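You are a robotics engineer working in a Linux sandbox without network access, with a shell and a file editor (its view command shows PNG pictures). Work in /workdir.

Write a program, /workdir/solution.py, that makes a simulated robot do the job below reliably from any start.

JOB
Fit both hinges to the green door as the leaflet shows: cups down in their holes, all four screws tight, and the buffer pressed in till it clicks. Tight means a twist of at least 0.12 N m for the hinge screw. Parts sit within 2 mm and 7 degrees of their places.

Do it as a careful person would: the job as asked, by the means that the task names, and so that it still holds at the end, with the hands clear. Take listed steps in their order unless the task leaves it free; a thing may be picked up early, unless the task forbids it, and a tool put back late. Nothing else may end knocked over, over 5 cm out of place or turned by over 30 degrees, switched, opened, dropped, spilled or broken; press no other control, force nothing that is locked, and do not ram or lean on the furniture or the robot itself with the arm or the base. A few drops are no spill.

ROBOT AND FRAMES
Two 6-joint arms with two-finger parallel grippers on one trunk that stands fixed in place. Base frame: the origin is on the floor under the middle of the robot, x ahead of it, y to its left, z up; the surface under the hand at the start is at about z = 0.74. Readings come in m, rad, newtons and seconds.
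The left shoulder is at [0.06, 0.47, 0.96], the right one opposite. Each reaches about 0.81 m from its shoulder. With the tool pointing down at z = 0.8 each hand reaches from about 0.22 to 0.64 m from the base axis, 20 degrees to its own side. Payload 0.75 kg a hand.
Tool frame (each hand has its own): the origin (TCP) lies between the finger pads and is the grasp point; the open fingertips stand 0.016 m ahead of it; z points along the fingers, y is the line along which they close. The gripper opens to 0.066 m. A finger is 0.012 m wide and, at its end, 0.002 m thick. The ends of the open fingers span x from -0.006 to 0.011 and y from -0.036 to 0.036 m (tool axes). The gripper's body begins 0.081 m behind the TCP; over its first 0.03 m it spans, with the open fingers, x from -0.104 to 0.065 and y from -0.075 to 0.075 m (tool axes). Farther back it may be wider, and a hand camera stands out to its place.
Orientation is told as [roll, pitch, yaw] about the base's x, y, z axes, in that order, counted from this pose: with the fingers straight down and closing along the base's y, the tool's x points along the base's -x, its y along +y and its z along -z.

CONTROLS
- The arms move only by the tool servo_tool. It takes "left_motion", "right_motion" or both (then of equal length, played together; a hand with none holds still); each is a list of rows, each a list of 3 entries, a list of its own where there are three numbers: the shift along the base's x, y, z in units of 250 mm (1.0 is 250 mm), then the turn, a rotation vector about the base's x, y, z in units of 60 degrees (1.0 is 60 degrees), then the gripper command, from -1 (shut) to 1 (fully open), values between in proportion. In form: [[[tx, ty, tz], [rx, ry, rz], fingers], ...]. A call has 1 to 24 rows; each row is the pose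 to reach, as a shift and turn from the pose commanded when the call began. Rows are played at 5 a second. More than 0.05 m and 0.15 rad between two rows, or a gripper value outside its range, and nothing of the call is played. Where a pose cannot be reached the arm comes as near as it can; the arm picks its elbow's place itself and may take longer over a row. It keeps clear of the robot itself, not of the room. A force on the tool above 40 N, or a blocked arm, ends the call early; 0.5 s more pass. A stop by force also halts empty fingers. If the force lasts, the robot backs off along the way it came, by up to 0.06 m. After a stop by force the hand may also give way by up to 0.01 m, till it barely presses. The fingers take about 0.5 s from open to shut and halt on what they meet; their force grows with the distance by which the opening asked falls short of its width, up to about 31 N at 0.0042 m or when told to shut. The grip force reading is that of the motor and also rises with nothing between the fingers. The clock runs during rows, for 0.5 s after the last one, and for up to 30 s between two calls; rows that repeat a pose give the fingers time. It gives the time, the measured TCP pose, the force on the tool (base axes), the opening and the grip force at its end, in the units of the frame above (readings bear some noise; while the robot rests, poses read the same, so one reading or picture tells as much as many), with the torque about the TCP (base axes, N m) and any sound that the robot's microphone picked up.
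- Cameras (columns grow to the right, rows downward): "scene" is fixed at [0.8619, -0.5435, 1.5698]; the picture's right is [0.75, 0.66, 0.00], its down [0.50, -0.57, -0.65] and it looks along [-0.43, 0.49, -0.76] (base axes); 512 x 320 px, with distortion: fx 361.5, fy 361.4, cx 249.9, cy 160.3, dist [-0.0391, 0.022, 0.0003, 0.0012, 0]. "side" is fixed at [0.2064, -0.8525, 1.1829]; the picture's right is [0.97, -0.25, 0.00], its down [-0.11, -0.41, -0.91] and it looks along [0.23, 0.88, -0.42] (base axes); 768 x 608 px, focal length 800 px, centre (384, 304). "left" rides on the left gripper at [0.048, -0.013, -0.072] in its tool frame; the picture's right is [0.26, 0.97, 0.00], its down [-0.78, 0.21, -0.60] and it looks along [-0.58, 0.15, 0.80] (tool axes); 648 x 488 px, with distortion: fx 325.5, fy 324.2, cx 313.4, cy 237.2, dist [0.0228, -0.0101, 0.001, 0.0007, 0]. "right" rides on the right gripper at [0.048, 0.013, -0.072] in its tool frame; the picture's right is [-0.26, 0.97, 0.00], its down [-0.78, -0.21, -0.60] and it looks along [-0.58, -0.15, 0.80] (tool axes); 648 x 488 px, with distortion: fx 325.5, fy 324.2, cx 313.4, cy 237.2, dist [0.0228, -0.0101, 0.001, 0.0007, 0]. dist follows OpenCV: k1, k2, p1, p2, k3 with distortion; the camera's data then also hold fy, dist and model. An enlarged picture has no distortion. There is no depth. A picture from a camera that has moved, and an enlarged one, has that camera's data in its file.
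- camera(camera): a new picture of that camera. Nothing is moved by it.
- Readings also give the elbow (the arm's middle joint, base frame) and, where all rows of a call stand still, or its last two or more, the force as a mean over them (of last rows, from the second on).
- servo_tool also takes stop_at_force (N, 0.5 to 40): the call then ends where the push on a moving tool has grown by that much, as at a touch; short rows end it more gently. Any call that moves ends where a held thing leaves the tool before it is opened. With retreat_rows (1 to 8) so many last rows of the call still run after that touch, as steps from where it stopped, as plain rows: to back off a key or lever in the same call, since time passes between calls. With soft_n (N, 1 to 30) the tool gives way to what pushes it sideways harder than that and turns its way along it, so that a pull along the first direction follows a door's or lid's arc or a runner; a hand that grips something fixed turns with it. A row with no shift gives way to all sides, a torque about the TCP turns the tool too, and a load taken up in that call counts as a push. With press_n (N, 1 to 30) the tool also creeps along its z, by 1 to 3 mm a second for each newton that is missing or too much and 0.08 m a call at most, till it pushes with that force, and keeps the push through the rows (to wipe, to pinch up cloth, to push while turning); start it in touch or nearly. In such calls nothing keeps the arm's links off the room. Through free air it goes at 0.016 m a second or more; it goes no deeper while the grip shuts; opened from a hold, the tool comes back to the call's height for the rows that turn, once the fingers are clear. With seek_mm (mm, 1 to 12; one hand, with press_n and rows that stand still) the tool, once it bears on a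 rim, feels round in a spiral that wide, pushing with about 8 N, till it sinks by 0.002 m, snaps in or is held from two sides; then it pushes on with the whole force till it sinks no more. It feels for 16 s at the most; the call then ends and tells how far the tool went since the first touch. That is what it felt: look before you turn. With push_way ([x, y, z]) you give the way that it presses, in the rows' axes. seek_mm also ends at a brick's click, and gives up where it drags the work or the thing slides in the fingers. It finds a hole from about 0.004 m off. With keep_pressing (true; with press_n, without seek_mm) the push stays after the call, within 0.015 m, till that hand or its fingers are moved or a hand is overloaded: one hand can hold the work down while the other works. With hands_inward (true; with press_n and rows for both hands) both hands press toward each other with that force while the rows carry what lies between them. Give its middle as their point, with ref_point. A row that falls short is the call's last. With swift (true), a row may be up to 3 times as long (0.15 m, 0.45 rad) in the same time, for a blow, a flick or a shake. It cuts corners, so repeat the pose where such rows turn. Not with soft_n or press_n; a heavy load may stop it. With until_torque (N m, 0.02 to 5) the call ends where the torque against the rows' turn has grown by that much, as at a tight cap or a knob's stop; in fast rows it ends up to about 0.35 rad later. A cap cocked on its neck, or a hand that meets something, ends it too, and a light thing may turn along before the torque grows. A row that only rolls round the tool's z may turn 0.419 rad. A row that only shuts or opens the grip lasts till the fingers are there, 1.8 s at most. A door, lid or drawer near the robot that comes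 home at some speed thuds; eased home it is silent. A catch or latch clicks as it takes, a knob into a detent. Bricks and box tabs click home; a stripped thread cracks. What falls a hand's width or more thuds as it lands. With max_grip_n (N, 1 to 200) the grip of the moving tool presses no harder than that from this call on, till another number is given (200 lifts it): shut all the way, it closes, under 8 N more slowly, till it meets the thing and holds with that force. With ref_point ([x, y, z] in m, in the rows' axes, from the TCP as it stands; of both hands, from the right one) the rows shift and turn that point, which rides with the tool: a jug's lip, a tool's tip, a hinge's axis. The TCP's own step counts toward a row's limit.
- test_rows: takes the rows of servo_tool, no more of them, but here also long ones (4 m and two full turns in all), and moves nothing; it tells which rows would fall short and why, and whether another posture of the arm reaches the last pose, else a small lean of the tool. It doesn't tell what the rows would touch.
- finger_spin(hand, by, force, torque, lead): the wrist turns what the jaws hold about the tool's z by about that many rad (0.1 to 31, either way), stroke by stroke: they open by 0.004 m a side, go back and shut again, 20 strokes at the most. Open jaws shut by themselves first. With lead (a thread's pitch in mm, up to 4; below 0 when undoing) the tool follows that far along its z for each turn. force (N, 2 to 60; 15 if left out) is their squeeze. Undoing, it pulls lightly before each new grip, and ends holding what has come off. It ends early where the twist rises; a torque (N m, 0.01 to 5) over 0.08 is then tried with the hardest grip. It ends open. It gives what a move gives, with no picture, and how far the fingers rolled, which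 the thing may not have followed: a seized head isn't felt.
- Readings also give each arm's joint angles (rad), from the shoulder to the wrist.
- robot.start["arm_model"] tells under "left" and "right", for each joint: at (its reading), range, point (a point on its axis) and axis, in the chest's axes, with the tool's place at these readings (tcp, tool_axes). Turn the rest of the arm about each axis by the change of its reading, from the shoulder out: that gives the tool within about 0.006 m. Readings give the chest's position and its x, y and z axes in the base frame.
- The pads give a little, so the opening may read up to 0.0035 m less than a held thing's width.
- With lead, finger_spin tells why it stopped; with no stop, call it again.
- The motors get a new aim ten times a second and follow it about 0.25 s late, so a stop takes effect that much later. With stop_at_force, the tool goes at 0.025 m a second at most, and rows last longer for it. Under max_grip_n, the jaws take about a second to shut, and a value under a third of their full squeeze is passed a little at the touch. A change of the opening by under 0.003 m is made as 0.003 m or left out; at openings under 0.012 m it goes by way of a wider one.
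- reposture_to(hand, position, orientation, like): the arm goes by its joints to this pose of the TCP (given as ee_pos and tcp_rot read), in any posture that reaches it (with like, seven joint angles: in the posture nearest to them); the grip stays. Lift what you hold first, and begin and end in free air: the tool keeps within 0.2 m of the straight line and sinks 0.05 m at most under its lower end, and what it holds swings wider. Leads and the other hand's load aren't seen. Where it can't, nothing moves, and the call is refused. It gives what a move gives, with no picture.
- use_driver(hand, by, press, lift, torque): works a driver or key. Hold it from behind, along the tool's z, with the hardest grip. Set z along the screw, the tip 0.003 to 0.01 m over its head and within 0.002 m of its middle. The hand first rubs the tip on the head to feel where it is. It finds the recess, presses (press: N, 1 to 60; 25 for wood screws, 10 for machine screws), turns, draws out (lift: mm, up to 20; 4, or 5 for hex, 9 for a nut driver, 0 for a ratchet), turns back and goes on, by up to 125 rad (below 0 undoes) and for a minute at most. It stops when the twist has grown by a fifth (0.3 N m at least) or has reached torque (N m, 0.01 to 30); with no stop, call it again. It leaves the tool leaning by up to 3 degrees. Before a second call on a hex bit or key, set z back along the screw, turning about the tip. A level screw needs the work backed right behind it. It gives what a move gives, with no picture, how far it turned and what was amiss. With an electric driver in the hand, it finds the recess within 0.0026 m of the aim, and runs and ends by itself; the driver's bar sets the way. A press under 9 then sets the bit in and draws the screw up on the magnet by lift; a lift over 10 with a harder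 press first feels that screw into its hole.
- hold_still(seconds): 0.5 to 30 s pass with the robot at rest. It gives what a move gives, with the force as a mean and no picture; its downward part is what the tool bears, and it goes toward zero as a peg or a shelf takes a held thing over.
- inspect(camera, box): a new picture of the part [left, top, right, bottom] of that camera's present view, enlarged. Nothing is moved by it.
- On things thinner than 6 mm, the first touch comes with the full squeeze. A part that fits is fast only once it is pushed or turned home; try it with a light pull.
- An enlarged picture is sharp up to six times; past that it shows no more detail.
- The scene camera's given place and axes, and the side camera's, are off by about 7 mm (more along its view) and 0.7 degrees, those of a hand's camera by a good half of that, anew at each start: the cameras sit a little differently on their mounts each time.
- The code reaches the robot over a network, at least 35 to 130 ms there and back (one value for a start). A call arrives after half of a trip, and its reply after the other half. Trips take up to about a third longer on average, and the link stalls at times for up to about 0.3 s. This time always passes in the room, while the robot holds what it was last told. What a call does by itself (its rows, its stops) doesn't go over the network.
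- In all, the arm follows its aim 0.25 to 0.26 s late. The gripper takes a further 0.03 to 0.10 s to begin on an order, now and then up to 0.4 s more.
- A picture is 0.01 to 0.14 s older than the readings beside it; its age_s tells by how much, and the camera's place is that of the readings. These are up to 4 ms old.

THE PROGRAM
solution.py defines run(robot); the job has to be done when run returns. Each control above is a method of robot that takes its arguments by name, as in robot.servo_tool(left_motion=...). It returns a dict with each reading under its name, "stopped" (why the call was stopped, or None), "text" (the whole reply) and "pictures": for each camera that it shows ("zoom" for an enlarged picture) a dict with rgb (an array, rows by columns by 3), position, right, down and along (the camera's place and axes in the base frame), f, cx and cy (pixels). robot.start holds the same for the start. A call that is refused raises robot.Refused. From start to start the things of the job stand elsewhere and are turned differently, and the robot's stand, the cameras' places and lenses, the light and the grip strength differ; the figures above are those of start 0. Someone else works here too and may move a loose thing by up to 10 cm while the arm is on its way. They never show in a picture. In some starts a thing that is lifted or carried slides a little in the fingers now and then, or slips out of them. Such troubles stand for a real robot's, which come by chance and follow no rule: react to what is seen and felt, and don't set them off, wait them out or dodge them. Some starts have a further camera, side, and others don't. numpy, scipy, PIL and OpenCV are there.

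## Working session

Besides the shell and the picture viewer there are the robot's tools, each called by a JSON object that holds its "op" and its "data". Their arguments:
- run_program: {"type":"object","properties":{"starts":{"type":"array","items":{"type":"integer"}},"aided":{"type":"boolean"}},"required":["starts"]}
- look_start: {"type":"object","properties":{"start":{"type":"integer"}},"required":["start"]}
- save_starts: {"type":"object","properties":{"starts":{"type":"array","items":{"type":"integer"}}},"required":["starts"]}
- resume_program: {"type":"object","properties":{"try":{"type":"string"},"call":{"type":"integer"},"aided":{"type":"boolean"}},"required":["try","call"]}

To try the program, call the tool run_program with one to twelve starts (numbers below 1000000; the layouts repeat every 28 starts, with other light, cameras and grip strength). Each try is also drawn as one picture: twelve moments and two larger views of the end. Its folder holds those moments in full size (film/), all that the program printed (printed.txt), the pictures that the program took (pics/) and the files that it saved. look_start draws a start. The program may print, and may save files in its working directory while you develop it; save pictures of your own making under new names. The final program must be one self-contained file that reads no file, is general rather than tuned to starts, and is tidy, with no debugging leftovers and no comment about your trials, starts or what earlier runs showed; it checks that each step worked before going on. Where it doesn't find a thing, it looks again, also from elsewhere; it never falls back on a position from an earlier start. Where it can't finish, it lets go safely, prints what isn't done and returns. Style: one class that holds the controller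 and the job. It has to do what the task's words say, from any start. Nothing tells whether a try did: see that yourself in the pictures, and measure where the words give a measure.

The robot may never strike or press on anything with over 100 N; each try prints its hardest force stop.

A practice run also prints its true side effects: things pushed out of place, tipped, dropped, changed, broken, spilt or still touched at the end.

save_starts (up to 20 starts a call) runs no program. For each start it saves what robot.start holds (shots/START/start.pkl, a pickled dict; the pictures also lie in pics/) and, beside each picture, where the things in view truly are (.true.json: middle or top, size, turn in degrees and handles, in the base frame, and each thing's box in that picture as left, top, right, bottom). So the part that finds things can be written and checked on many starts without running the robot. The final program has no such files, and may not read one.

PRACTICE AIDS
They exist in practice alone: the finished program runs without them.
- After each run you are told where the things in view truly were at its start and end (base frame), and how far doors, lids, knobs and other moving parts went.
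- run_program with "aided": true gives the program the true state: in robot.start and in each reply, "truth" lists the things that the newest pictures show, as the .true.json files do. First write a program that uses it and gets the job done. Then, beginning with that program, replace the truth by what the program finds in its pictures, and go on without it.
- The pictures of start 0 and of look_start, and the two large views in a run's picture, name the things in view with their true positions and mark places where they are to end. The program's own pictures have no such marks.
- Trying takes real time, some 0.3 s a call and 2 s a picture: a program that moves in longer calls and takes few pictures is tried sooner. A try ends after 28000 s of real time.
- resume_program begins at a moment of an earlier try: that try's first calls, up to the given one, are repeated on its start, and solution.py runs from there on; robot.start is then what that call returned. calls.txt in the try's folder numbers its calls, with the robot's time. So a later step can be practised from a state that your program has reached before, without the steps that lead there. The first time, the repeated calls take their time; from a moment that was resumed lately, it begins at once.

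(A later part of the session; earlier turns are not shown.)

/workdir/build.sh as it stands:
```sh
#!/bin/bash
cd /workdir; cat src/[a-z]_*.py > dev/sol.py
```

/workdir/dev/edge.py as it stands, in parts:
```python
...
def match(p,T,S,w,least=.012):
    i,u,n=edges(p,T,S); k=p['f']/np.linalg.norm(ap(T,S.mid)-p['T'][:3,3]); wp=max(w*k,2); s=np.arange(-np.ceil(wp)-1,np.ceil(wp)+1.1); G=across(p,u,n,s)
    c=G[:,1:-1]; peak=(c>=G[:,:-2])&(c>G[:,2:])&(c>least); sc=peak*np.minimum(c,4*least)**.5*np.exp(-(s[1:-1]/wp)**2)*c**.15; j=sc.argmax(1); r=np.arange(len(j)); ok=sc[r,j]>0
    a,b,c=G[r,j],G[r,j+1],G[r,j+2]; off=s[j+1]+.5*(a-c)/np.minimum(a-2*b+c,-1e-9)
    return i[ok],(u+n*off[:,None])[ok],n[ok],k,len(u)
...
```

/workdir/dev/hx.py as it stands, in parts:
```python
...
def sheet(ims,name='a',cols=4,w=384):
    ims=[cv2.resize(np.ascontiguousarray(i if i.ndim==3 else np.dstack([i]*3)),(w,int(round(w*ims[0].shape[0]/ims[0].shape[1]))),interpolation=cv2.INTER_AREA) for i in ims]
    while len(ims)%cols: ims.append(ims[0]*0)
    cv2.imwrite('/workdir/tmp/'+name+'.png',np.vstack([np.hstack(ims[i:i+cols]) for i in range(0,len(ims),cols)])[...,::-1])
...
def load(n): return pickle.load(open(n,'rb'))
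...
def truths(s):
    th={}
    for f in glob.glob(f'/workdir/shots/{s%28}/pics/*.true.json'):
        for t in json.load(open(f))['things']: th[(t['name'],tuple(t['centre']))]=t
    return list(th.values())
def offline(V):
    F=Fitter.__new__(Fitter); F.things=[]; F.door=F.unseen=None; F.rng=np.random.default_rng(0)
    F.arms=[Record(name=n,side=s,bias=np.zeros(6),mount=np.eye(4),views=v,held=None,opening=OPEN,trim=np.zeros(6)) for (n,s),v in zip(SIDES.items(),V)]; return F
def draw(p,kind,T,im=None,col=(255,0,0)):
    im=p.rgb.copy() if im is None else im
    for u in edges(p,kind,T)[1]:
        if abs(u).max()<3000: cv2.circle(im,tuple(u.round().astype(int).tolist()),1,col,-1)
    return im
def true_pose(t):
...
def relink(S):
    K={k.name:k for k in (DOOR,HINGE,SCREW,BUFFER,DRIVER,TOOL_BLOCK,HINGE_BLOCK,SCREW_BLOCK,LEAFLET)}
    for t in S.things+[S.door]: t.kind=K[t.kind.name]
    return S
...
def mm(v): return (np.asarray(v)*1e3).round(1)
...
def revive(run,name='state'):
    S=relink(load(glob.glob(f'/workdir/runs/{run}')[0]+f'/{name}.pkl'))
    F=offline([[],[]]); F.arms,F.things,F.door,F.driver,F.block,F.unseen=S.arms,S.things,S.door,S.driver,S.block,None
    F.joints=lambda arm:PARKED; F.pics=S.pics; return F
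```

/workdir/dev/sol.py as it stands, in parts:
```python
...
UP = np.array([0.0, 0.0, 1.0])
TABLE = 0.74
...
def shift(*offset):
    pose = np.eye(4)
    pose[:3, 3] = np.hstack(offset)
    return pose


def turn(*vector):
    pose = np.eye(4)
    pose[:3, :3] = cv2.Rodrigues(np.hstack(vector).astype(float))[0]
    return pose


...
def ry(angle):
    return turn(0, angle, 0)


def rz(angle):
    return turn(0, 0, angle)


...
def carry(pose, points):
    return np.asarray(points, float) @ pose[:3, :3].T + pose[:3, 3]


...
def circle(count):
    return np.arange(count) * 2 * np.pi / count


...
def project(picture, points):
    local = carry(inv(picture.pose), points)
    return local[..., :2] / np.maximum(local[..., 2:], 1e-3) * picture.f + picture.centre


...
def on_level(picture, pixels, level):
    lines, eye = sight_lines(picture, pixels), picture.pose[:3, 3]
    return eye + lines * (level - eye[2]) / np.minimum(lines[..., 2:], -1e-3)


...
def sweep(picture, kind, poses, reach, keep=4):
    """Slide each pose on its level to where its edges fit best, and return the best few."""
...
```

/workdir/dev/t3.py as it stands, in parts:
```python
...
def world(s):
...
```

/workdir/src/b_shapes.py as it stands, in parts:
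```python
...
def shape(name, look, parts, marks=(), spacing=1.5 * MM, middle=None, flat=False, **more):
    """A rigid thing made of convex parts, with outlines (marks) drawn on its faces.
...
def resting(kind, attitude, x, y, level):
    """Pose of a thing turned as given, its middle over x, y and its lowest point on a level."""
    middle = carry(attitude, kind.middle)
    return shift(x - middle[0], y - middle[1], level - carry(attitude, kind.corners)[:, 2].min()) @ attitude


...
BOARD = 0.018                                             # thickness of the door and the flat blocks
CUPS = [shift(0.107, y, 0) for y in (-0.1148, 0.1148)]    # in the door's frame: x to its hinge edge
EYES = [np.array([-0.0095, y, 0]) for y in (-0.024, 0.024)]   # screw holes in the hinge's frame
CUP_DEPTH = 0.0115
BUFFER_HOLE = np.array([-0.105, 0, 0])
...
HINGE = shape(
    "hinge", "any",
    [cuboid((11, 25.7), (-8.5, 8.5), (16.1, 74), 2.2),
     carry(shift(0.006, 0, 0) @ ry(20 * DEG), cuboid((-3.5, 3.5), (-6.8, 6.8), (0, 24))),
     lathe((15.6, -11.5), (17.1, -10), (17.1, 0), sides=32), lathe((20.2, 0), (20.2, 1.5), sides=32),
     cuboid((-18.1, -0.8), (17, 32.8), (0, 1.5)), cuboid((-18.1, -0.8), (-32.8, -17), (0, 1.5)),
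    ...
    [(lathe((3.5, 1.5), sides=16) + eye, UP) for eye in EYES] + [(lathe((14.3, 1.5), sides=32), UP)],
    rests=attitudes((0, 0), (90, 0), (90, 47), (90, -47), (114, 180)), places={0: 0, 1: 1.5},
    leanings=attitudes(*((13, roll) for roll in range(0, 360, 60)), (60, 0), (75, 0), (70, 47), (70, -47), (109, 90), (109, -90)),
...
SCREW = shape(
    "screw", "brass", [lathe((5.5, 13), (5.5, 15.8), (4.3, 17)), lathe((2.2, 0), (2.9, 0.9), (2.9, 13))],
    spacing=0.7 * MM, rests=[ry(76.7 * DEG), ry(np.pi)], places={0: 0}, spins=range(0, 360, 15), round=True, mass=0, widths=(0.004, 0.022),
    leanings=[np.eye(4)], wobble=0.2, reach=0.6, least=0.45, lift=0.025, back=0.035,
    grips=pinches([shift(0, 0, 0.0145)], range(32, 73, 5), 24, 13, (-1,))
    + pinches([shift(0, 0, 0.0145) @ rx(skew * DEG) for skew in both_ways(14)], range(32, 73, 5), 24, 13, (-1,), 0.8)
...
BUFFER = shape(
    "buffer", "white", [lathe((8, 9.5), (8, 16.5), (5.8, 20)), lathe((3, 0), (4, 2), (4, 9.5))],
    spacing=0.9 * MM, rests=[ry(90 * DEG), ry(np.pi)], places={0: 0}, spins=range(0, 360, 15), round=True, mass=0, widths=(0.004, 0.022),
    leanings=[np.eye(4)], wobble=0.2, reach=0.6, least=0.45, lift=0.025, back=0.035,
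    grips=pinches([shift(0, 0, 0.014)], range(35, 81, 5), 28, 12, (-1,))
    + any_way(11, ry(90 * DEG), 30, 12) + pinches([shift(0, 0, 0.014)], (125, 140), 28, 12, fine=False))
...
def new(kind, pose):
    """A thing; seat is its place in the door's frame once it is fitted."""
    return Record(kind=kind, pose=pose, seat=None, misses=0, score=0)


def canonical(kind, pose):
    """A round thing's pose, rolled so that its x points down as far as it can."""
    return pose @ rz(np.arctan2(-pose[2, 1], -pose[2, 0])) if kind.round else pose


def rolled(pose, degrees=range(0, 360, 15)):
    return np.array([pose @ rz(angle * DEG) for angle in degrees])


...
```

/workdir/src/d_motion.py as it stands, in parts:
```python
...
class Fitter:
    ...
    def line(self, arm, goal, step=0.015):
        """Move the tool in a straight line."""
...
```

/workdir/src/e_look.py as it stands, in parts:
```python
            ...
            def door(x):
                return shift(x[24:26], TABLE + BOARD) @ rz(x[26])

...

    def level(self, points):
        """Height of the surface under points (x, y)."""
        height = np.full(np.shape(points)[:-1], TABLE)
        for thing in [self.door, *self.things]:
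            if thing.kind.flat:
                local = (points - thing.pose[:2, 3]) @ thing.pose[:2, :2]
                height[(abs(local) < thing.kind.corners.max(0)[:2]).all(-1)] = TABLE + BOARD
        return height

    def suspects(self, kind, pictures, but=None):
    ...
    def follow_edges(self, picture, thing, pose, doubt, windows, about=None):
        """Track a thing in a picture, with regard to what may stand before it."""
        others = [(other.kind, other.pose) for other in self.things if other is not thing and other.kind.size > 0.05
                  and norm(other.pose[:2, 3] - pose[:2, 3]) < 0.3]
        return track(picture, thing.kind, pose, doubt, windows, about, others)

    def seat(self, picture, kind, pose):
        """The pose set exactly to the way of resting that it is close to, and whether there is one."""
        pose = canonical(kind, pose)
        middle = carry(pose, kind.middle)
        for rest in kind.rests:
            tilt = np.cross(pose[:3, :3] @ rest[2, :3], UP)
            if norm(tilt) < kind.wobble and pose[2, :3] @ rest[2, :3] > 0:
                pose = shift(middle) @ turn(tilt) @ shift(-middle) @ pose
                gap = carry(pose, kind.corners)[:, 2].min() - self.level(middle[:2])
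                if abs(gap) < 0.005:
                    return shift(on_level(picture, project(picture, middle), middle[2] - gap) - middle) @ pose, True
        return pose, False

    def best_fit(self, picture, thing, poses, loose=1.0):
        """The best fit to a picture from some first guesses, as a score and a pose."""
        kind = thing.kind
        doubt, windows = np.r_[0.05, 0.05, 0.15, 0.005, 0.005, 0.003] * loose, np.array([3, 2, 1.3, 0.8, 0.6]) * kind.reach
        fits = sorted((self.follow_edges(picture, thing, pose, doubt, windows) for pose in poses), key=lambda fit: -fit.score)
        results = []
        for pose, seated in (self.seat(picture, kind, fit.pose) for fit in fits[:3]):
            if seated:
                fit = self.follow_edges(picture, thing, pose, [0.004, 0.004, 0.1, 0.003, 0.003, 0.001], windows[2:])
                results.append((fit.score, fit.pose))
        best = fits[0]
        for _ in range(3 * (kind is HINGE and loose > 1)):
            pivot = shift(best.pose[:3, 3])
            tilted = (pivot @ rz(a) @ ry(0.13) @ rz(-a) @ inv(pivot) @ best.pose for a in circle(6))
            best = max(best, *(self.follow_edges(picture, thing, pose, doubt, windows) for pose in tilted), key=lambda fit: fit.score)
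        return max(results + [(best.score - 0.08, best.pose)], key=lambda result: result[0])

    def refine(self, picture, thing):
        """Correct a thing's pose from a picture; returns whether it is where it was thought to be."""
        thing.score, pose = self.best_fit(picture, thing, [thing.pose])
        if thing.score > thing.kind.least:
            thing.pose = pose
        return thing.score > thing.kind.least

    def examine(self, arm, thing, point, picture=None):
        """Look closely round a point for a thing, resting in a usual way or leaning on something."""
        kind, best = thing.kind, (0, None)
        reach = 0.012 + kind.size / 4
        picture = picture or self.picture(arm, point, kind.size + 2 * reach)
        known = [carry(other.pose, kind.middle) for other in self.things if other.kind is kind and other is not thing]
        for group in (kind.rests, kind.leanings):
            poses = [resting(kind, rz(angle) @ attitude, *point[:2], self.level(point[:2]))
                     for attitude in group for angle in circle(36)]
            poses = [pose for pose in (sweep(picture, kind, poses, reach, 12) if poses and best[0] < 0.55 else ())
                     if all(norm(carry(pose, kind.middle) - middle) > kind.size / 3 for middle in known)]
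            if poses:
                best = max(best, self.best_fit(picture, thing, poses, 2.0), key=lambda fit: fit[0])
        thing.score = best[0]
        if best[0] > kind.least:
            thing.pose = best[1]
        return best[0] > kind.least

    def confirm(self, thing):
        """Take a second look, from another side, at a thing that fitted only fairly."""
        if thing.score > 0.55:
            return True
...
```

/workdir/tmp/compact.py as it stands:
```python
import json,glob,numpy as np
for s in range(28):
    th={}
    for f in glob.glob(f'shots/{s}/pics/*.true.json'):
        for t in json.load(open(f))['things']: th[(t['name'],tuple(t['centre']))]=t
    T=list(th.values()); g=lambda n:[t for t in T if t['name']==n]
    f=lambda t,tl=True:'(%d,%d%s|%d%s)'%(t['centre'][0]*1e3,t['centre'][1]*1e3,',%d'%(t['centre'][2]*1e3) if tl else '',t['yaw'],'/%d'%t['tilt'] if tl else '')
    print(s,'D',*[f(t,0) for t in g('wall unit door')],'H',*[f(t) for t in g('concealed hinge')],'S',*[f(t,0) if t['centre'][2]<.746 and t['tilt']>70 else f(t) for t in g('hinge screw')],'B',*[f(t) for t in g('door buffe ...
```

View /workdir/tmp/a.png

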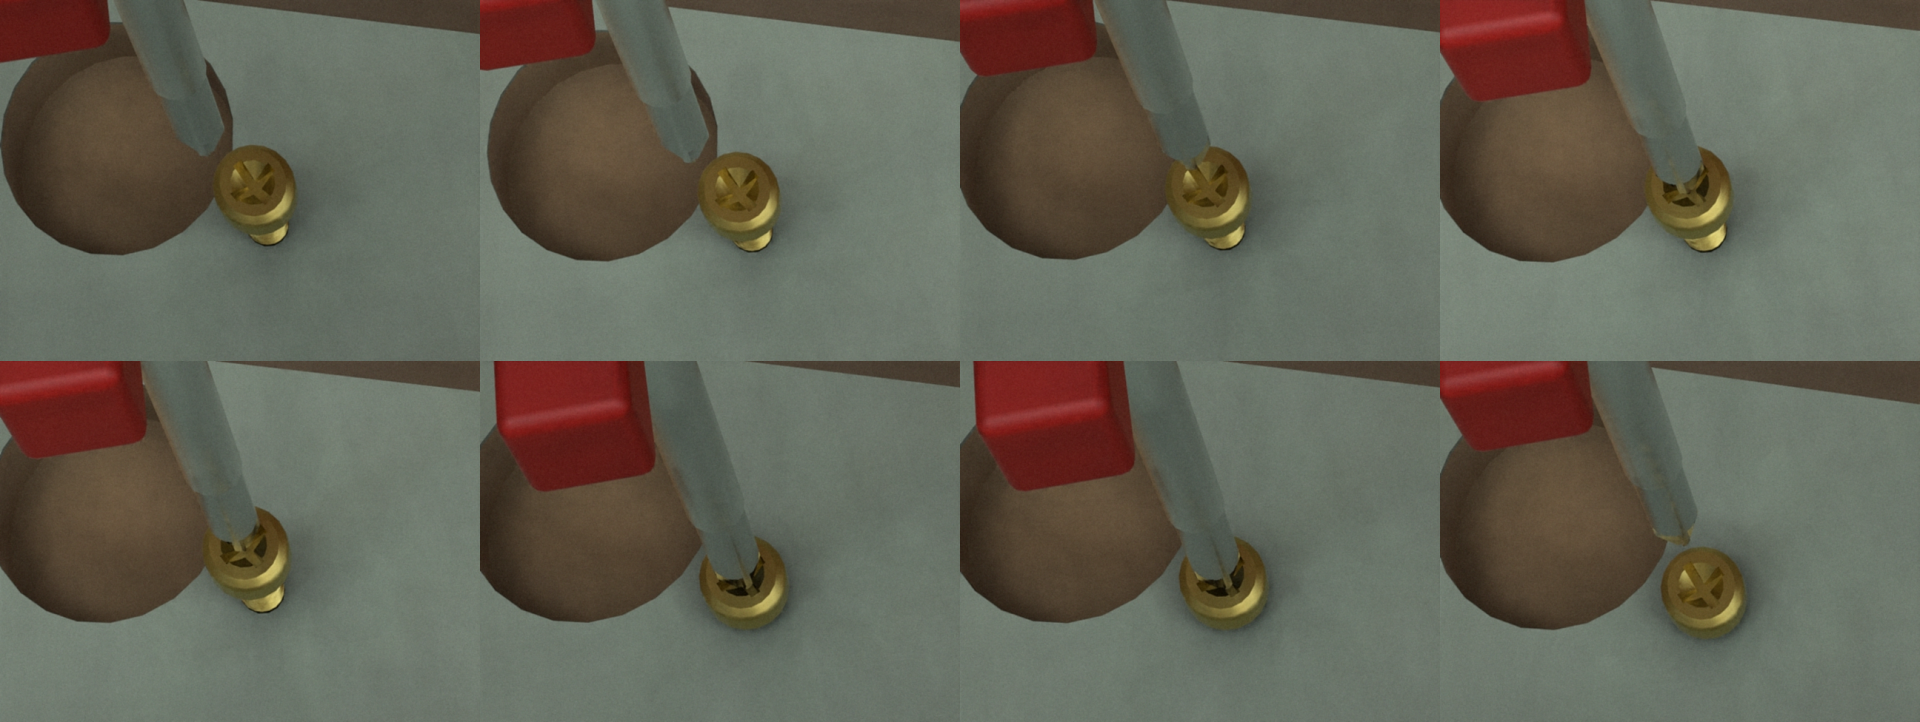

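```bash
cd /workdir
python - <<'E'
import re
def sub(path, old, new, count=1):
    s=open(path).read()
    assert s.count(old)>=1, (path, old)
    open(path,'w').write(s.replace(old,new,count))
P='/workdir/src/e_look.py'
sub(P,'''    def level(self, points):
        """Height of the surface under points (x, y)."""
        height = np.full(np.shape(points)[:-1], TABLE)
        for thing in [self.door, *self.things]:
            if thing.kind.flat:
                local = (points - thing.pose[:2, 3]) @ thing.pose[:2, :2]
                height[(abs(local) < thing.kind.corners.max(0)[:2]).all(-1)] = TABLE + BOARD
        return height
''','''    def level(self, points, margin=0.0):
        """Height of the surface under points (x, y), with the door and the blocks taken wider by a margin."""
        height = np.full(np.shape(points)[:-1], TABLE)
        for thing in [self.door, *self.things]:
            if thing.kind.flat:
                local = (points - thing.pose[:2, 3]) @ thing.pose[:2, :2]
                height[(abs(local) < thing.kind.corners.max(0)[:2] + margin).all(-1)] = TABLE + BOARD
        for cup in CUPS:
            height[norm(points - (self.door.pose @ cup)[:2, 3], axis=-1) < CUP_RADIUS - margin] -= CUP_DEPTH
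        return height

    def gap(self, kind, pose):
        """How far a pose floats over the surface, or below zero, how far it is sunk into it."""
        points = carry(pose, kind.points)
        least, most = ((points[:, 2] - self.level(points[:, :2], margin)).min() for margin in (0.003, -0.003))
        return np.clip(0, least, most)

    def ground(self, picture, kind, pose):
        """The pose slid along its line of sight until it touches the surface."""
        middle = carry(pose, kind.middle)
        return shift(on_level(picture, project(picture, middle), middle[2] - self.gap(kind, pose)) - middle) @ pose
''')
s=open(P).read()
a=s.index('    def seat(self'); b=s.index('    def refine(self')
s=s[:a]+'''    def best_fit(self, picture, thing, poses, loose=1.0):
        """The best fit to a picture from some first guesses, as a score and a pose.

        A usual way of resting is preferred, and a pose that floats or sinks counts for less.
        """
        kind = thing.kind
        windows = np.array([3, 2, 1.3, 0.8, 0.6]) * kind.reach

        def fits(poses, tilt, height):
            doubt = np.r_[tilt, tilt, 0.15, 0.005, 0.005, height] * loose
            return [self.follow_edges(picture, thing, pose, doubt, windows) for pose in poses]

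        def merit(fit):
            return fit.score - min(15 * max(abs(self.gap(kind, fit.pose)) - 0.002, 0), 0.3)

        def rested(poses):
            return [self.ground(picture, kind, pose) for pose in (at_rest(kind, pose) for pose in poses) if pose is not None]

        free = sorted(fits(poses, 0.05, 0.003), key=merit)[-3:]
        seated = fits(rested(poses + [fit.pose for fit in free]), 0.003, 0.0007)
        for _ in range(3 * (kind is HINGE and loose > 1)):
            best = max(free, key=merit).pose
            pivot = shift(best[:3, 3])
            free += fits([self.ground(picture, kind, pivot @ rz(a) @ ry(0.13) @ rz(-a) @ inv(pivot) @ best)
                          for a in circle(6)], 0.05, 0.002)
        return max([(merit(fit), fit.pose) for fit in seated] + [(merit(fit) - 0.08, fit.pose) for fit in free],
                   key=lambda result: result[0])

'''+s[b:]
open(P,'w').write(s)
B='/workdir/src/b_shapes.py'
sub(B,'CUP_DEPTH = 0.0115','CUP_DEPTH, CUP_RADIUS = 0.0115, 0.0177')
sub(B,'places={0: 0, 1: 1.5}','places={0: 1.5, 1: 0}')
sub(B,'''def rolled(''','''def at_rest(kind, pose):
    """The pose turned exactly to the usual way of resting that it is close to, or None."""
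    pose = canonical(kind, pose)
    middle = carry(pose, kind.middle)
    for rest in kind.rests:
        tilt = np.cross(pose[:3, :3] @ rest[2, :3], UP)
        if norm(tilt) < kind.wobble and pose[2, :3] @ rest[2, :3] > 0:
            return shift(middle) @ turn(tilt) @ shift(-middle) @ pose
    return None


def rolled(''')
E
./build.sh; cd dev; cat > t2.py <<'E'
from hx import *
ims=[]
def go(F,p,K,show=True):
    t=new(K,None); t0=time.time(); ok=F.examine(None,t,p.point,p)
    d=''
    if ok:
        c=min(((norm(np.array(x['centre'])-carry(t.pose,K.middle)),x['tilt']) for x in p.truth),default=(0,0)) if hasattr(p,'truth') else (0,0); d='d %.1f tilt %s'%(c[0]*1e3,c[1])
    print(K.name,ok,'%.2f'%t.score,(t.pose[2,:3] if ok else ''),d,'%.1fs'%(time.time()-t0))
    if ok and show: ims.append(draw(p,K,t.pose))
for s in (113,118,129):
    S=relink(load(f'/workdir/runs/034_start{s}/state.pkl'))
    F=offline([[],[]]); F.door=S.door; F.things=[t for t in S.things if t.kind.flat]
    for p in S.pics:
        if getattr(p,"kind","") in ("hinge","buffer") or getattr(p,"kind","")=='screw' and s==113:
            go(F,p,{'hinge':HINGE,'screw':SCREW,'buffer':BUFFER}[p.kind])
F=revive('035_start9'); F.things=[t for t in F.things if t.kind.flat]; go(F,F.pics[27],HINGE)
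sheet(ims,cols=5,w=384)
E
python t2.py
```

```text
Traceback (most recent call last):
  File "/workdir/dev/t2.py", line 15, in <module>
    go(F,p,{'hinge':HINGE,'screw':SCREW,'buffer':BUFFER}[p.kind])
    ~~^^^^^^^^^^^^^^^^^^^^^^^^^^^^^^^^^^^^^^^^^^^^^^^^^^^^^^^^^^^
  File "/workdir/dev/t2.py", line 4, in go
    t=new(K,None); t0=time.time(); ok=F.examine(None,t,p.point,p)
                                      ~~~~~~~~~^^^^^^^^^^^^^^^^^^
  File "/workdir/dev/sol.py", line 1090, in examine
    poses = [pose for pose in (sweep(picture, kind, poses, reach, 12) if poses and best[0] < 0.55 else ())
                               ~~~~~^^^^^^^^^^^^^^^^^^^^^^^^^^^^^^^^^
  File "/workdir/dev/sol.py", line 632, in sweep
    shown, pad, maps = cv2.resize(unhindered(picture), (columns, rows)) > 0.99, int(reach * dots * factor) + 1, []
                                  ~~~~~~~~~~^^^^^^^^^
  File "/workdir/dev/sol.py", line 493, in wrapper
    picture.cache[key] = function(picture, *arguments)
                         ~~~~~~~~^^^^^^^^^^^^^^^^^^^^^
  File "/workdir/dev/sol.py", line 509, in unhindered
    covered = hidden(eye + 0.3 * sight_lines(picture, grid).reshape(-1, 3), eye, picture.blinds)
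                                                                                 ^^^^^^^^^^^^^^
AttributeError: 'types.SimpleNamespace' object has no attribute 'blinds'
```

```bash
cd /workdir/dev; sed -i 's/^    t=new(K,None); t0/    p.blinds=finger_solids(p.pose@inv(CAMERA[p.arm]) if not hasattr(p,"tool") else p.tool,p.opening); t=new(K,None); t0/' t2.py; python t2.py
```

```text
Traceback (most recent call last):
  File "/workdir/dev/t2.py", line 15, in <module>
    go(F,p,{'hinge':HINGE,'screw':SCREW,'buffer':BUFFER}[p.kind])
    ~~^^^^^^^^^^^^^^^^^^^^^^^^^^^^^^^^^^^^^^^^^^^^^^^^^^^^^^^^^^^
  File "/workdir/dev/t2.py", line 7, in go
    c=min(((norm(np.array(x['centre'])-carry(t.pose,K.middle)),x['tilt']) for x in p.truth),default=(0,0)) if hasattr(p,'truth') else (0,0); d='d %.1f tilt %s'%(c[0]*1e3,c[1])
      ~~~^^^^^^^^^^^^^^^^^^^^^^^^^^^^^^^^^^^^^^^^^^^^^^^^^^^^^^^^^^^^^^^^^^^^^^^^^^^^^^^^^^^^^^^^^^^^^^^^^
  File "/workdir/dev/t2.py", line 7, in <genexpr>
    c=min(((norm(np.array(x['centre'])-carry(t.pose,K.middle)),x['tilt']) for x in p.truth),default=(0,0)) if hasattr(p,'truth') else (0,0); d='d %.1f tilt %s'%(c[0]*1e3,c[1])
                                                               ~^^^^^^^^
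KeyError: 'tilt'
```

```bash
cd /workdir/dev; sed -i "s/x\['tilt'\]) for x/x.get('tilt',-1)) for x/" t2.py; python t2.py
```

```text
hinge True 0.46 [-0.87  0.18  0.46] d 1.8 tilt 60 4.3s
hinge True 0.51 [-0.87  0.19  0.46] d 2.0 tilt 60 3.9s
screw True 0.81 [-0.97 -0.    0.23] d 2.6 tilt 77 0.4s
screw True 0.73 [-0.97  0.    0.23] d 1.4 tilt 77 0.4s
screw True 0.80 [-0.97 -0.    0.25] d 2.9 tilt 77 0.4s
screw True 0.71 [-0.97  0.    0.23] d 2.6 tilt 76 0.6s
buffer True 0.89 [-1. -0. -0.] d 1.7 tilt 90 0.5s
hinge True 0.66 [0.19 0.03 0.98] d 5.7 tilt 11 1.7s
hinge True 0.64 [-1.  0. -0.] d 9.0 tilt 90 1.8s
buffer True 0.76 [-1. -0.  0.] d 6.2 tilt 90 0.4s
hinge True 0.65 [-0.67 -0.74 -0.01] d 7.9 tilt 90 1.8s
hinge True 0.66 [ 0. -0.  1.] d 8.7 tilt 0 1.8s
buffer True 0.79 [-1.  0.  0.] d 5.7 tilt 90 0.4s
hinge True 0.49 [ 1.   -0.04 -0.01] d 2.4 tilt 90 3.8s
```

```bash
cd /workdir; cat > dev/ed.py <<'E'
def sub(path, old, new, count=1):
    path='/workdir/src/'+path if not path.startswith('/') else path
    s=open(path).read()
    assert s.count(old)>=1, (path, old)
    open(path,'w').write(s.replace(old,new,count))
def redef(path, name, new):
    "replace a method or function (by name) with new text"
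    import re
    path='/workdir/src/'+path; L=open(path).read().split('\n')
    i=next(k for k,l in enumerate(L) if re.match(r'\s*def '+name+r'\(',l)); ind=len(L[i])-len(L[i].lstrip())
    j=i+1
    while j<len(L) and (not L[j].strip() or len(L[j])-len(L[j].lstrip())>ind): j+=1
    while not L[j-1].strip(): j-=1
    open(path,'w').write('\n'.join(L[:i]+(new.strip('\n').split('\n') if new.strip() else [])+L[j+(not new.strip()):]))
E
cd dev; python - <<'E'
from ed import *
redef('e_look.py','examine','''
    def examine(self, arm, thing, point, picture=None):
        """Look closely round a point for a thing, resting in a usual way or leaning on something."""
        kind, (score, pose) = thing.kind, (0, None)
        reach = 0.012 + kind.size / 4
        picture = picture or self.picture(arm, point, kind.size + 2 * reach)
        known = [carry(other.pose, kind.middle) for other in self.things if other.kind is kind and other is not thing]
        for group in (kind.rests, kind.leanings, kind.rests):
            poses = [resting(kind, rz(angle) @ attitude, *point[:2], self.level(point[:2]))
                     for attitude in group for angle in circle(36)]
            poses = [pose for pose in (sweep(picture, kind, poses, reach, 12) if poses and score < 0.6 else ())
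                     if all(norm(carry(pose, kind.middle) - middle) > kind.size / 3 for middle in known)]
            if poses:
                score, pose = max((score, pose), self.best_fit(picture, thing, poses, 2.0), key=lambda fit: fit[0])
            if score > 0.3:
                point = carry(pose, kind.middle)
        thing.score = score
        if score > kind.least:
            thing.pose = pose
        return score > kind.least
''')
sub('e_look.py','min(15 * max(abs(self.gap(kind, fit.pose)) - 0.002, 0), 0.3)','min(25 * max(abs(self.gap(kind, fit.pose)) - 0.002, 0), 0.3)')
E
cd ..; ./build.sh; cd dev; python t2.py
```

```text
hinge True 0.48 [-0.85  0.2   0.49] d 2.1 tilt 60 5.4s
hinge True 0.48 [-0.86  0.18  0.47] d 2.0 tilt 60 5.3s
screw True 0.80 [-0.97 -0.    0.23] d 2.6 tilt 77 0.4s
screw True 0.73 [-0.97  0.    0.23] d 1.4 tilt 77 0.4s
screw True 0.80 [-0.97  0.    0.23] d 2.4 tilt 77 0.4s
screw True 0.71 [-0.97  0.    0.23] d 2.6 tilt 76 0.4s
buffer True 0.89 [-1. -0. -0.] d 1.7 tilt 90 0.4s
hinge True 0.66 [0.19 0.03 0.98] d 5.7 tilt 11 1.9s
hinge True 0.64 [-1.  0. -0.] d 9.0 tilt 90 1.9s
buffer True 0.76 [-1. -0.  0.] d 6.2 tilt 90 0.5s
hinge True 0.65 [-0.67 -0.74 -0.01] d 7.9 tilt 90 1.7s
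hinge True 0.66 [ 0. -0.  1.] d 8.7 tilt 0 1.7s
buffer True 0.79 [-1.  0.  0.] d 5.7 tilt 90 0.4s
hinge True 0.77 [-1. -0. -0.] d 1.7 tilt 90 3.9s
```

```bash
cd /workdir; cat dev/t3.py dev/t4.py; python tmp/compact.py 2>/dev/null | cut -c1-260 | head -40
```

```text
from hx import *
import sys
DOORS={4:(.505,0),25:(.555,-.1)}
DRV={8:(.76,-.33,-106),23:(.68,-.25,-90)}
def world(s):
    F=offline([[],[]]); F.joints=lambda arm:PARKED
    for t in truths(s):
        K,T=true_pose(t)
        if K is DOOR: F.door=Record(kind=K,pose=T)
        elif K and not any(o.kind is K and norm(o.pose[:3,3]-T[:3,3])<.01 for o in F.things): F.things.append(Record(kind=K,pose=T,misses=0))
    if F.door is None: F.door=Record(kind=DOOR,pose=shift(*DOORS[s],.758))
    if s in DRV: F.things.append(Record(kind=DRIVER,pose=shift(*DRV[s][:2],.746)@rz((DRV[s][2]+90)*DEG),misses=0))
    d=[t for t in F.things if t.kind is DRIVER][0]
    F.things+=[Record(kind=TOOL_BLOCK,pose=d.pose),Record(kind=LEAFLET,pose=shift(F.door.pose[0,3]+.21,F.door.pose[1,3]+.04,TABLE))]
    return F
def best(F,t,targets,lift):
    pl,fp,fg=F.prospects(t,targets,lift)
    pose=canonical(t.kind,t.pose); j,c=F.grip_costs(t,rolled(pose,t.kind.spins if abs(pose[2,2])>.9 else [0]),F.lift(t),F.obstacles(t))
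    return '%.1f'%(c+fg[:,None]).min()
if __name__=='__main__':
  for s in map(int,sys.argv[1:]):
    F=world(s); t0=time.time(); D=F.door.pose; out=[]
    H=[t for t in F.things if t.kind is HINGE]
    out+=['H']+['/'.join(best(F,h,(D@c)[None],.035) for c in CUPS) for h in H]
    for h,c in zip(H,CUPS): h.pose=D@c
    eyes=[D@c@shift(e) for c in CUPS for e in EYES]
    out+=['S']+['/'.join(best(F,t,rolled(e),.025) for e in (eyes[0],eyes[2])) for t in F.things if t.kind is SCREW]
    out+=['B']+[best(F,t,rolled(D@shift(BUFFER_HOLE)),.025) for t in F.things if t.kind is BUFFER]
    out+=['D']+['/'.join(best(F,t,rolled(shift(0,0,.012)@e),.03) for e in eyes) for t in F.things if t.kind is DRIVER]
    print(s,*out,'%.0fs'%(time.time()-t0),flush=True)
from t3 import *
for s in range(28):
    F=world(s)
    for t in F.things:
        if t.kind in (SCREW,BUFFER,HINGE):
          for flip in ((0,) if t.kind is HINGE else (0,1)):
            m=carry(t.pose,t.kind.middle); T=shift(m)@rz(np.pi*flip)@shift(-m)@t.pose
            pose=canonical(t.kind,T); c=F.grip_costs(t,pose[None],F.lift(t),F.obstacles(t))[1]
            if not np.isfinite(c).any():
                c0=F.grip_costs(t,pose[None],F.lift(t),None)[1]; c1=F.grip_costs(t,pose[None],F.lift(t),[(shift(9,9,9),np.ones(3))])[1]
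                near=min((min(box_distance(carry(T,t.kind.hull),o.pose@b,h).min() for b,h in o.kind.boxes),o.kind.name) for o in F.things+[F.door] if o is not t)
                print(s,t.kind.name,flip,(m*1e3).round(),'tip az %.0f'%(np.arctan2(-T[1,2],-T[0,2])/DEG),'ik %.1f table %.1f'%(c0.min(),c1.min()),'%.0f %s'%(near[0]*1e3,near[1]))
0 D (555,0|-90) H (722,323,783|64/0) (426,445,763|63/90) S (438,-378|162) (389,-262|-49) (386,-180|-137) (600,-245|-126) B (464,-420,748|9/90) E (733,-274|-83)
1 D (455,-100|-90) H (562,312,783|157/0) (339,119,772|163/60) S (417,-512|36) (303,-323|103) (607,-325|101) (299,-231|104) B (277,-397,748|-145/90) E (609,-416|-105)
2 D (505,100|-90) H (453,541,783|-102/0) (668,380,783|52/0) S (357,-119|70) (350,55|-74) (418,-283|-140) (351,-198|66) B (465,-297,748|-140/90) E (625,-215|-95)
3 D (455,100|-90) H (485,599,762|18/90) (584,366,783|-81/0) S (291,-88|142) (278,-212|109) (497,-183|178) (321,-274|49) B (297,-141,748|28/90) E (606,-193|-98)
4 D H (515,451,783|-171/0) (767,273,783|64/0) S (576,-331|92) (345,-121|128) (404,-451|-171) (359,-63|97) B (448,-362,748|-37/90) E (693,-315|-115)
5 D (505,0|-90) H (507,454,763|71/90) (381,328,763|11/90) S (451,-231|-168) (347,-382|106) (487,-376|-34) (395,-377|86) B (559,-264,748|-180/90) E (647,-311|-73)
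6 D (505,-50|-90) H (468,260,786|-94/11) (624,382,763|-35/90) S (337,-116|-61) (346,-353|119) (666,-303|-62) (414,-284|-88) B (340,-427,748|-60/90) E (571,-390|-82)
7 D (455,100|-90) H (338,355,783|-120/0) (636,395,783|-134/0) S (520,-161|73) (295,145|86) (350,-314|-131) (476,-148|-160) B (276,-131,748|169/90) E (702,-187|-111)
8 D (605,-50|-90) H (474,224,783|53/0) (647,386,783|-152/0) S (448,-109|-135) (494,-429|-166) (425,-10|-173) (581,-467|-34) B (633,-388,748|48/90) E
9 D (505,0|-90) H (367,286,783|100/0) (511,436,783|157/0) S (469,-432|95) (402,-437|-177) (335,-115|168) (513,-386|-54) B (421,-222,748|171/90) E (675,-316|-84)
10 D (455,100|-90) H (634,400,783|-157/0) (451,332,786|4/11) S (342,-129|168) (322,-281|125) (360,-315|-168) (422,-262|104) B (388,-134,748|157/90) E (540,-197|-97)
11 D (505,0|-90) H (380,458,762|98/90) (679,295,783|138/0) S (379,-405|-116) (347,-276|87) (351,-228|63) (380,-221|114) B (448,-370,748|59/90) E (657,-319|-121)
12 D (505,50|-90) H (365,311,783|106/0) (763,410,783|-100/0) S (445,-336|180) (324,-239|-169) (587,-297|96) (374,-175|-175) B (560,-214,748|148/90) E (723,-239|-111)
13 D (505,0|-90) H (628,430,783|177/0) (382,347,763|64/90) S (587,-363|-77) (344,-66|97) (324,-154|-135) (562,-257|-42) B (516,-365,748|103/90) E (724,-257|-52)
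14 D (505,50|-90) H (707,359,783|108/0) (389,484,783|-155/0) S (352,126|47) (335,-57|162) (334,-30|-127) (517,-330|-124) B (559,-234,748|-170/90) E (636,-243|-80)
15 D (505,50|-90) H (375,263,763|132/90) (605,477,783|133/0) S (429,-433|-141) (350,-343|-140) (336,-288|-59) (449,-339|101) B (482,-364,748|104/90) E (709,-262|-75)
16 D (505,50|-90) H (695,428,783|-150/0) (406,476,783|-99/0) S (375,-322|-148) (545,-372|151) (347,-28|109) (344,-211|-173) B (532,-244,748|119/90) E (685,-252|-111)
17 D (505,50|-90) H (656,429,783|-154/0) (675,249,762|-160/90) S (337,-243|-153) (470,-327|-88) (342,-51|88) (402,-339|179) B (335,-126,748|-18/90) E (595,-243|-54)
18 D (505,0|-90) H (378,278,783|98/0) (709,339,783|-28/0) S (341,-261|-159) (588,-243|-151) (516,-459|-167) (325,-147|-162) B (530,-294,748|-16/90) E (671,-279|-63)
19 D (555,0|-90) H (375,362,763|101/90) (703,292,783|-132/0) S (400,-225|102) (399,-96|-107) (413,-394|146) (598,-301|-115) B (570,-238,748|-54/90) E (744,-284|-85)
20 D (505,-100|-90) H (397,180,789|-94/0) (414,330,783|93/0) S (344,-247|-159) (487,-560|161) (605,-425|-85) (580,-387|-64) B (526,-412,748|-6/90) E (708,-382|-88)
21 D (505,50|-90) H (413,346,789|-56/0) (712,348,783|177/0) S (533,-346|-130) (363,-318|-51) (340,-220|-124) (549,-234|5) B (335,-105,748|166/90) E (613,-236|-80)
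22 D (505,-100|-90) H (431,338,763|53/90) (640,192,783|-166/0) S (492,-578|-102) (374,-535|50) (412,-319|75) (556,-345|60) B (351,-376,748|60/90) E (638,-384|-73)
23 D (505,50|-90) H (476,471,783|99/0) (634,470,783|108/0) S (338,-116|-156) (352,114|63) (391,-359|-120) (550,-195|128) B (417,-176,748|44/90) E
24 D (505,0|-90) H (682,311,783|100/0) (380,411,762|-2/90) S (392,-414|-137) (546,-449|-136) (573,-228|-149) (333,-170|149) B (354,-393,748|47/90) E (690,-249|-90)
25 D H (627,333,783|21/0) (697,192,783|60/0) S (601,-469|30) (643,-358|-99) (542,-542|143) (586,-418|-118) B (399,-331,748|-159/90) E (760,-362|-100)
26 D (505,50|-90) H (420,518,762|27/90) (666,317,783|47/0) S (437,-175|180) (443,-329|-163) (541,-180|146) (344,-57|-138) B (351,30,748|-179/90) E (627,-263|-68)
27 D (505,50|-90) H (462,446,783|-120/0) (561,472,783|-172/0) S (365,-181|-52) (598,-228|-122) (345,-132|-150) (606,-181|-121) B (534,-335,748|109/90) E (687,-252|-73)
```

```bash
cd /workdir/dev; python -c "
from hx import *
for s in (20,21,6,10):
    T={}
    for t in truths(s):
        K,P=true_pose(t)
        if K: T.setdefault(K.name,[]).append(P)
    print(s,[mm((inv(T['hinge block'][0])@h)[:3,3]) for h in T['hinge']])
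print([t for t in truths(0) if 'block' in t['name']])
"
```

```text
20 [array([-49.8,  -0.3,  17.8]), array([-37.9, 150.9,  11.8])]
21 [array([-49.6,   0.3,  17.8]), array([ 203.8, -163.1,   11.8])]
6 [array([-130.4,   21.8,   15.8]), array([ 22.6, 107.1,  25.8])]Traceback (most recent call last):
  File "<string>", line 8, in <module>
    print(s,[mm((inv(T['hinge block'][0])@h)[:3,3]) for h in T['hinge']])
                     ~^^^^^^^^^^^^^^^
KeyError: 'hinge block'
```

```bash
cd /workdir/dev; cat > t5.py <<'E'
from t3 import *
def plan(F,label=''):
    im=np.full((700,1300,3),255,np.uint8); px=lambda P:np.c_[650-P[:,1]*1000,900-P[:,0]*1000].round().astype(np.int32)
    D=F.door.pose
    cv2.line(im,(0,int(900-(D[0,3]-.19)*1000)),(1300,int(900-(D[0,3]-.19)*1000)),(0,0,0),2)
    for y in (-.47,.47): cv2.circle(im,(int(650-y*1000),840),685,(200,200,255),2)
    for t in [F.door]+F.things:
        for part in t.kind.parts: cv2.fillConvexPoly(im,cv2.convexHull(px(carry(t.pose,part))),{'door':(150,200,150),'screw':(255,0,0),'buffer':(0,0,255),'hinge':(90,90,90),'driver':(255,128,0),'leaflet':(220,220,220)}.get(t.kind.name,(220,190,130)))
    for c in CUPS: cv2.circle(im,tuple(px((D@c)[None,:3,3])[0].tolist()),17,(0,0,0),2)
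    cv2.putText(im,label,(10,50),0,2,(0,0,0),3); return im
if __name__=='__main__': sheet([plan(world(s),str(s)) for s in map(int,sys.argv[1:])],cols=3,w=640)
E
python t5.py 2 20 22 25 8 0
```

```text
(no output)
```

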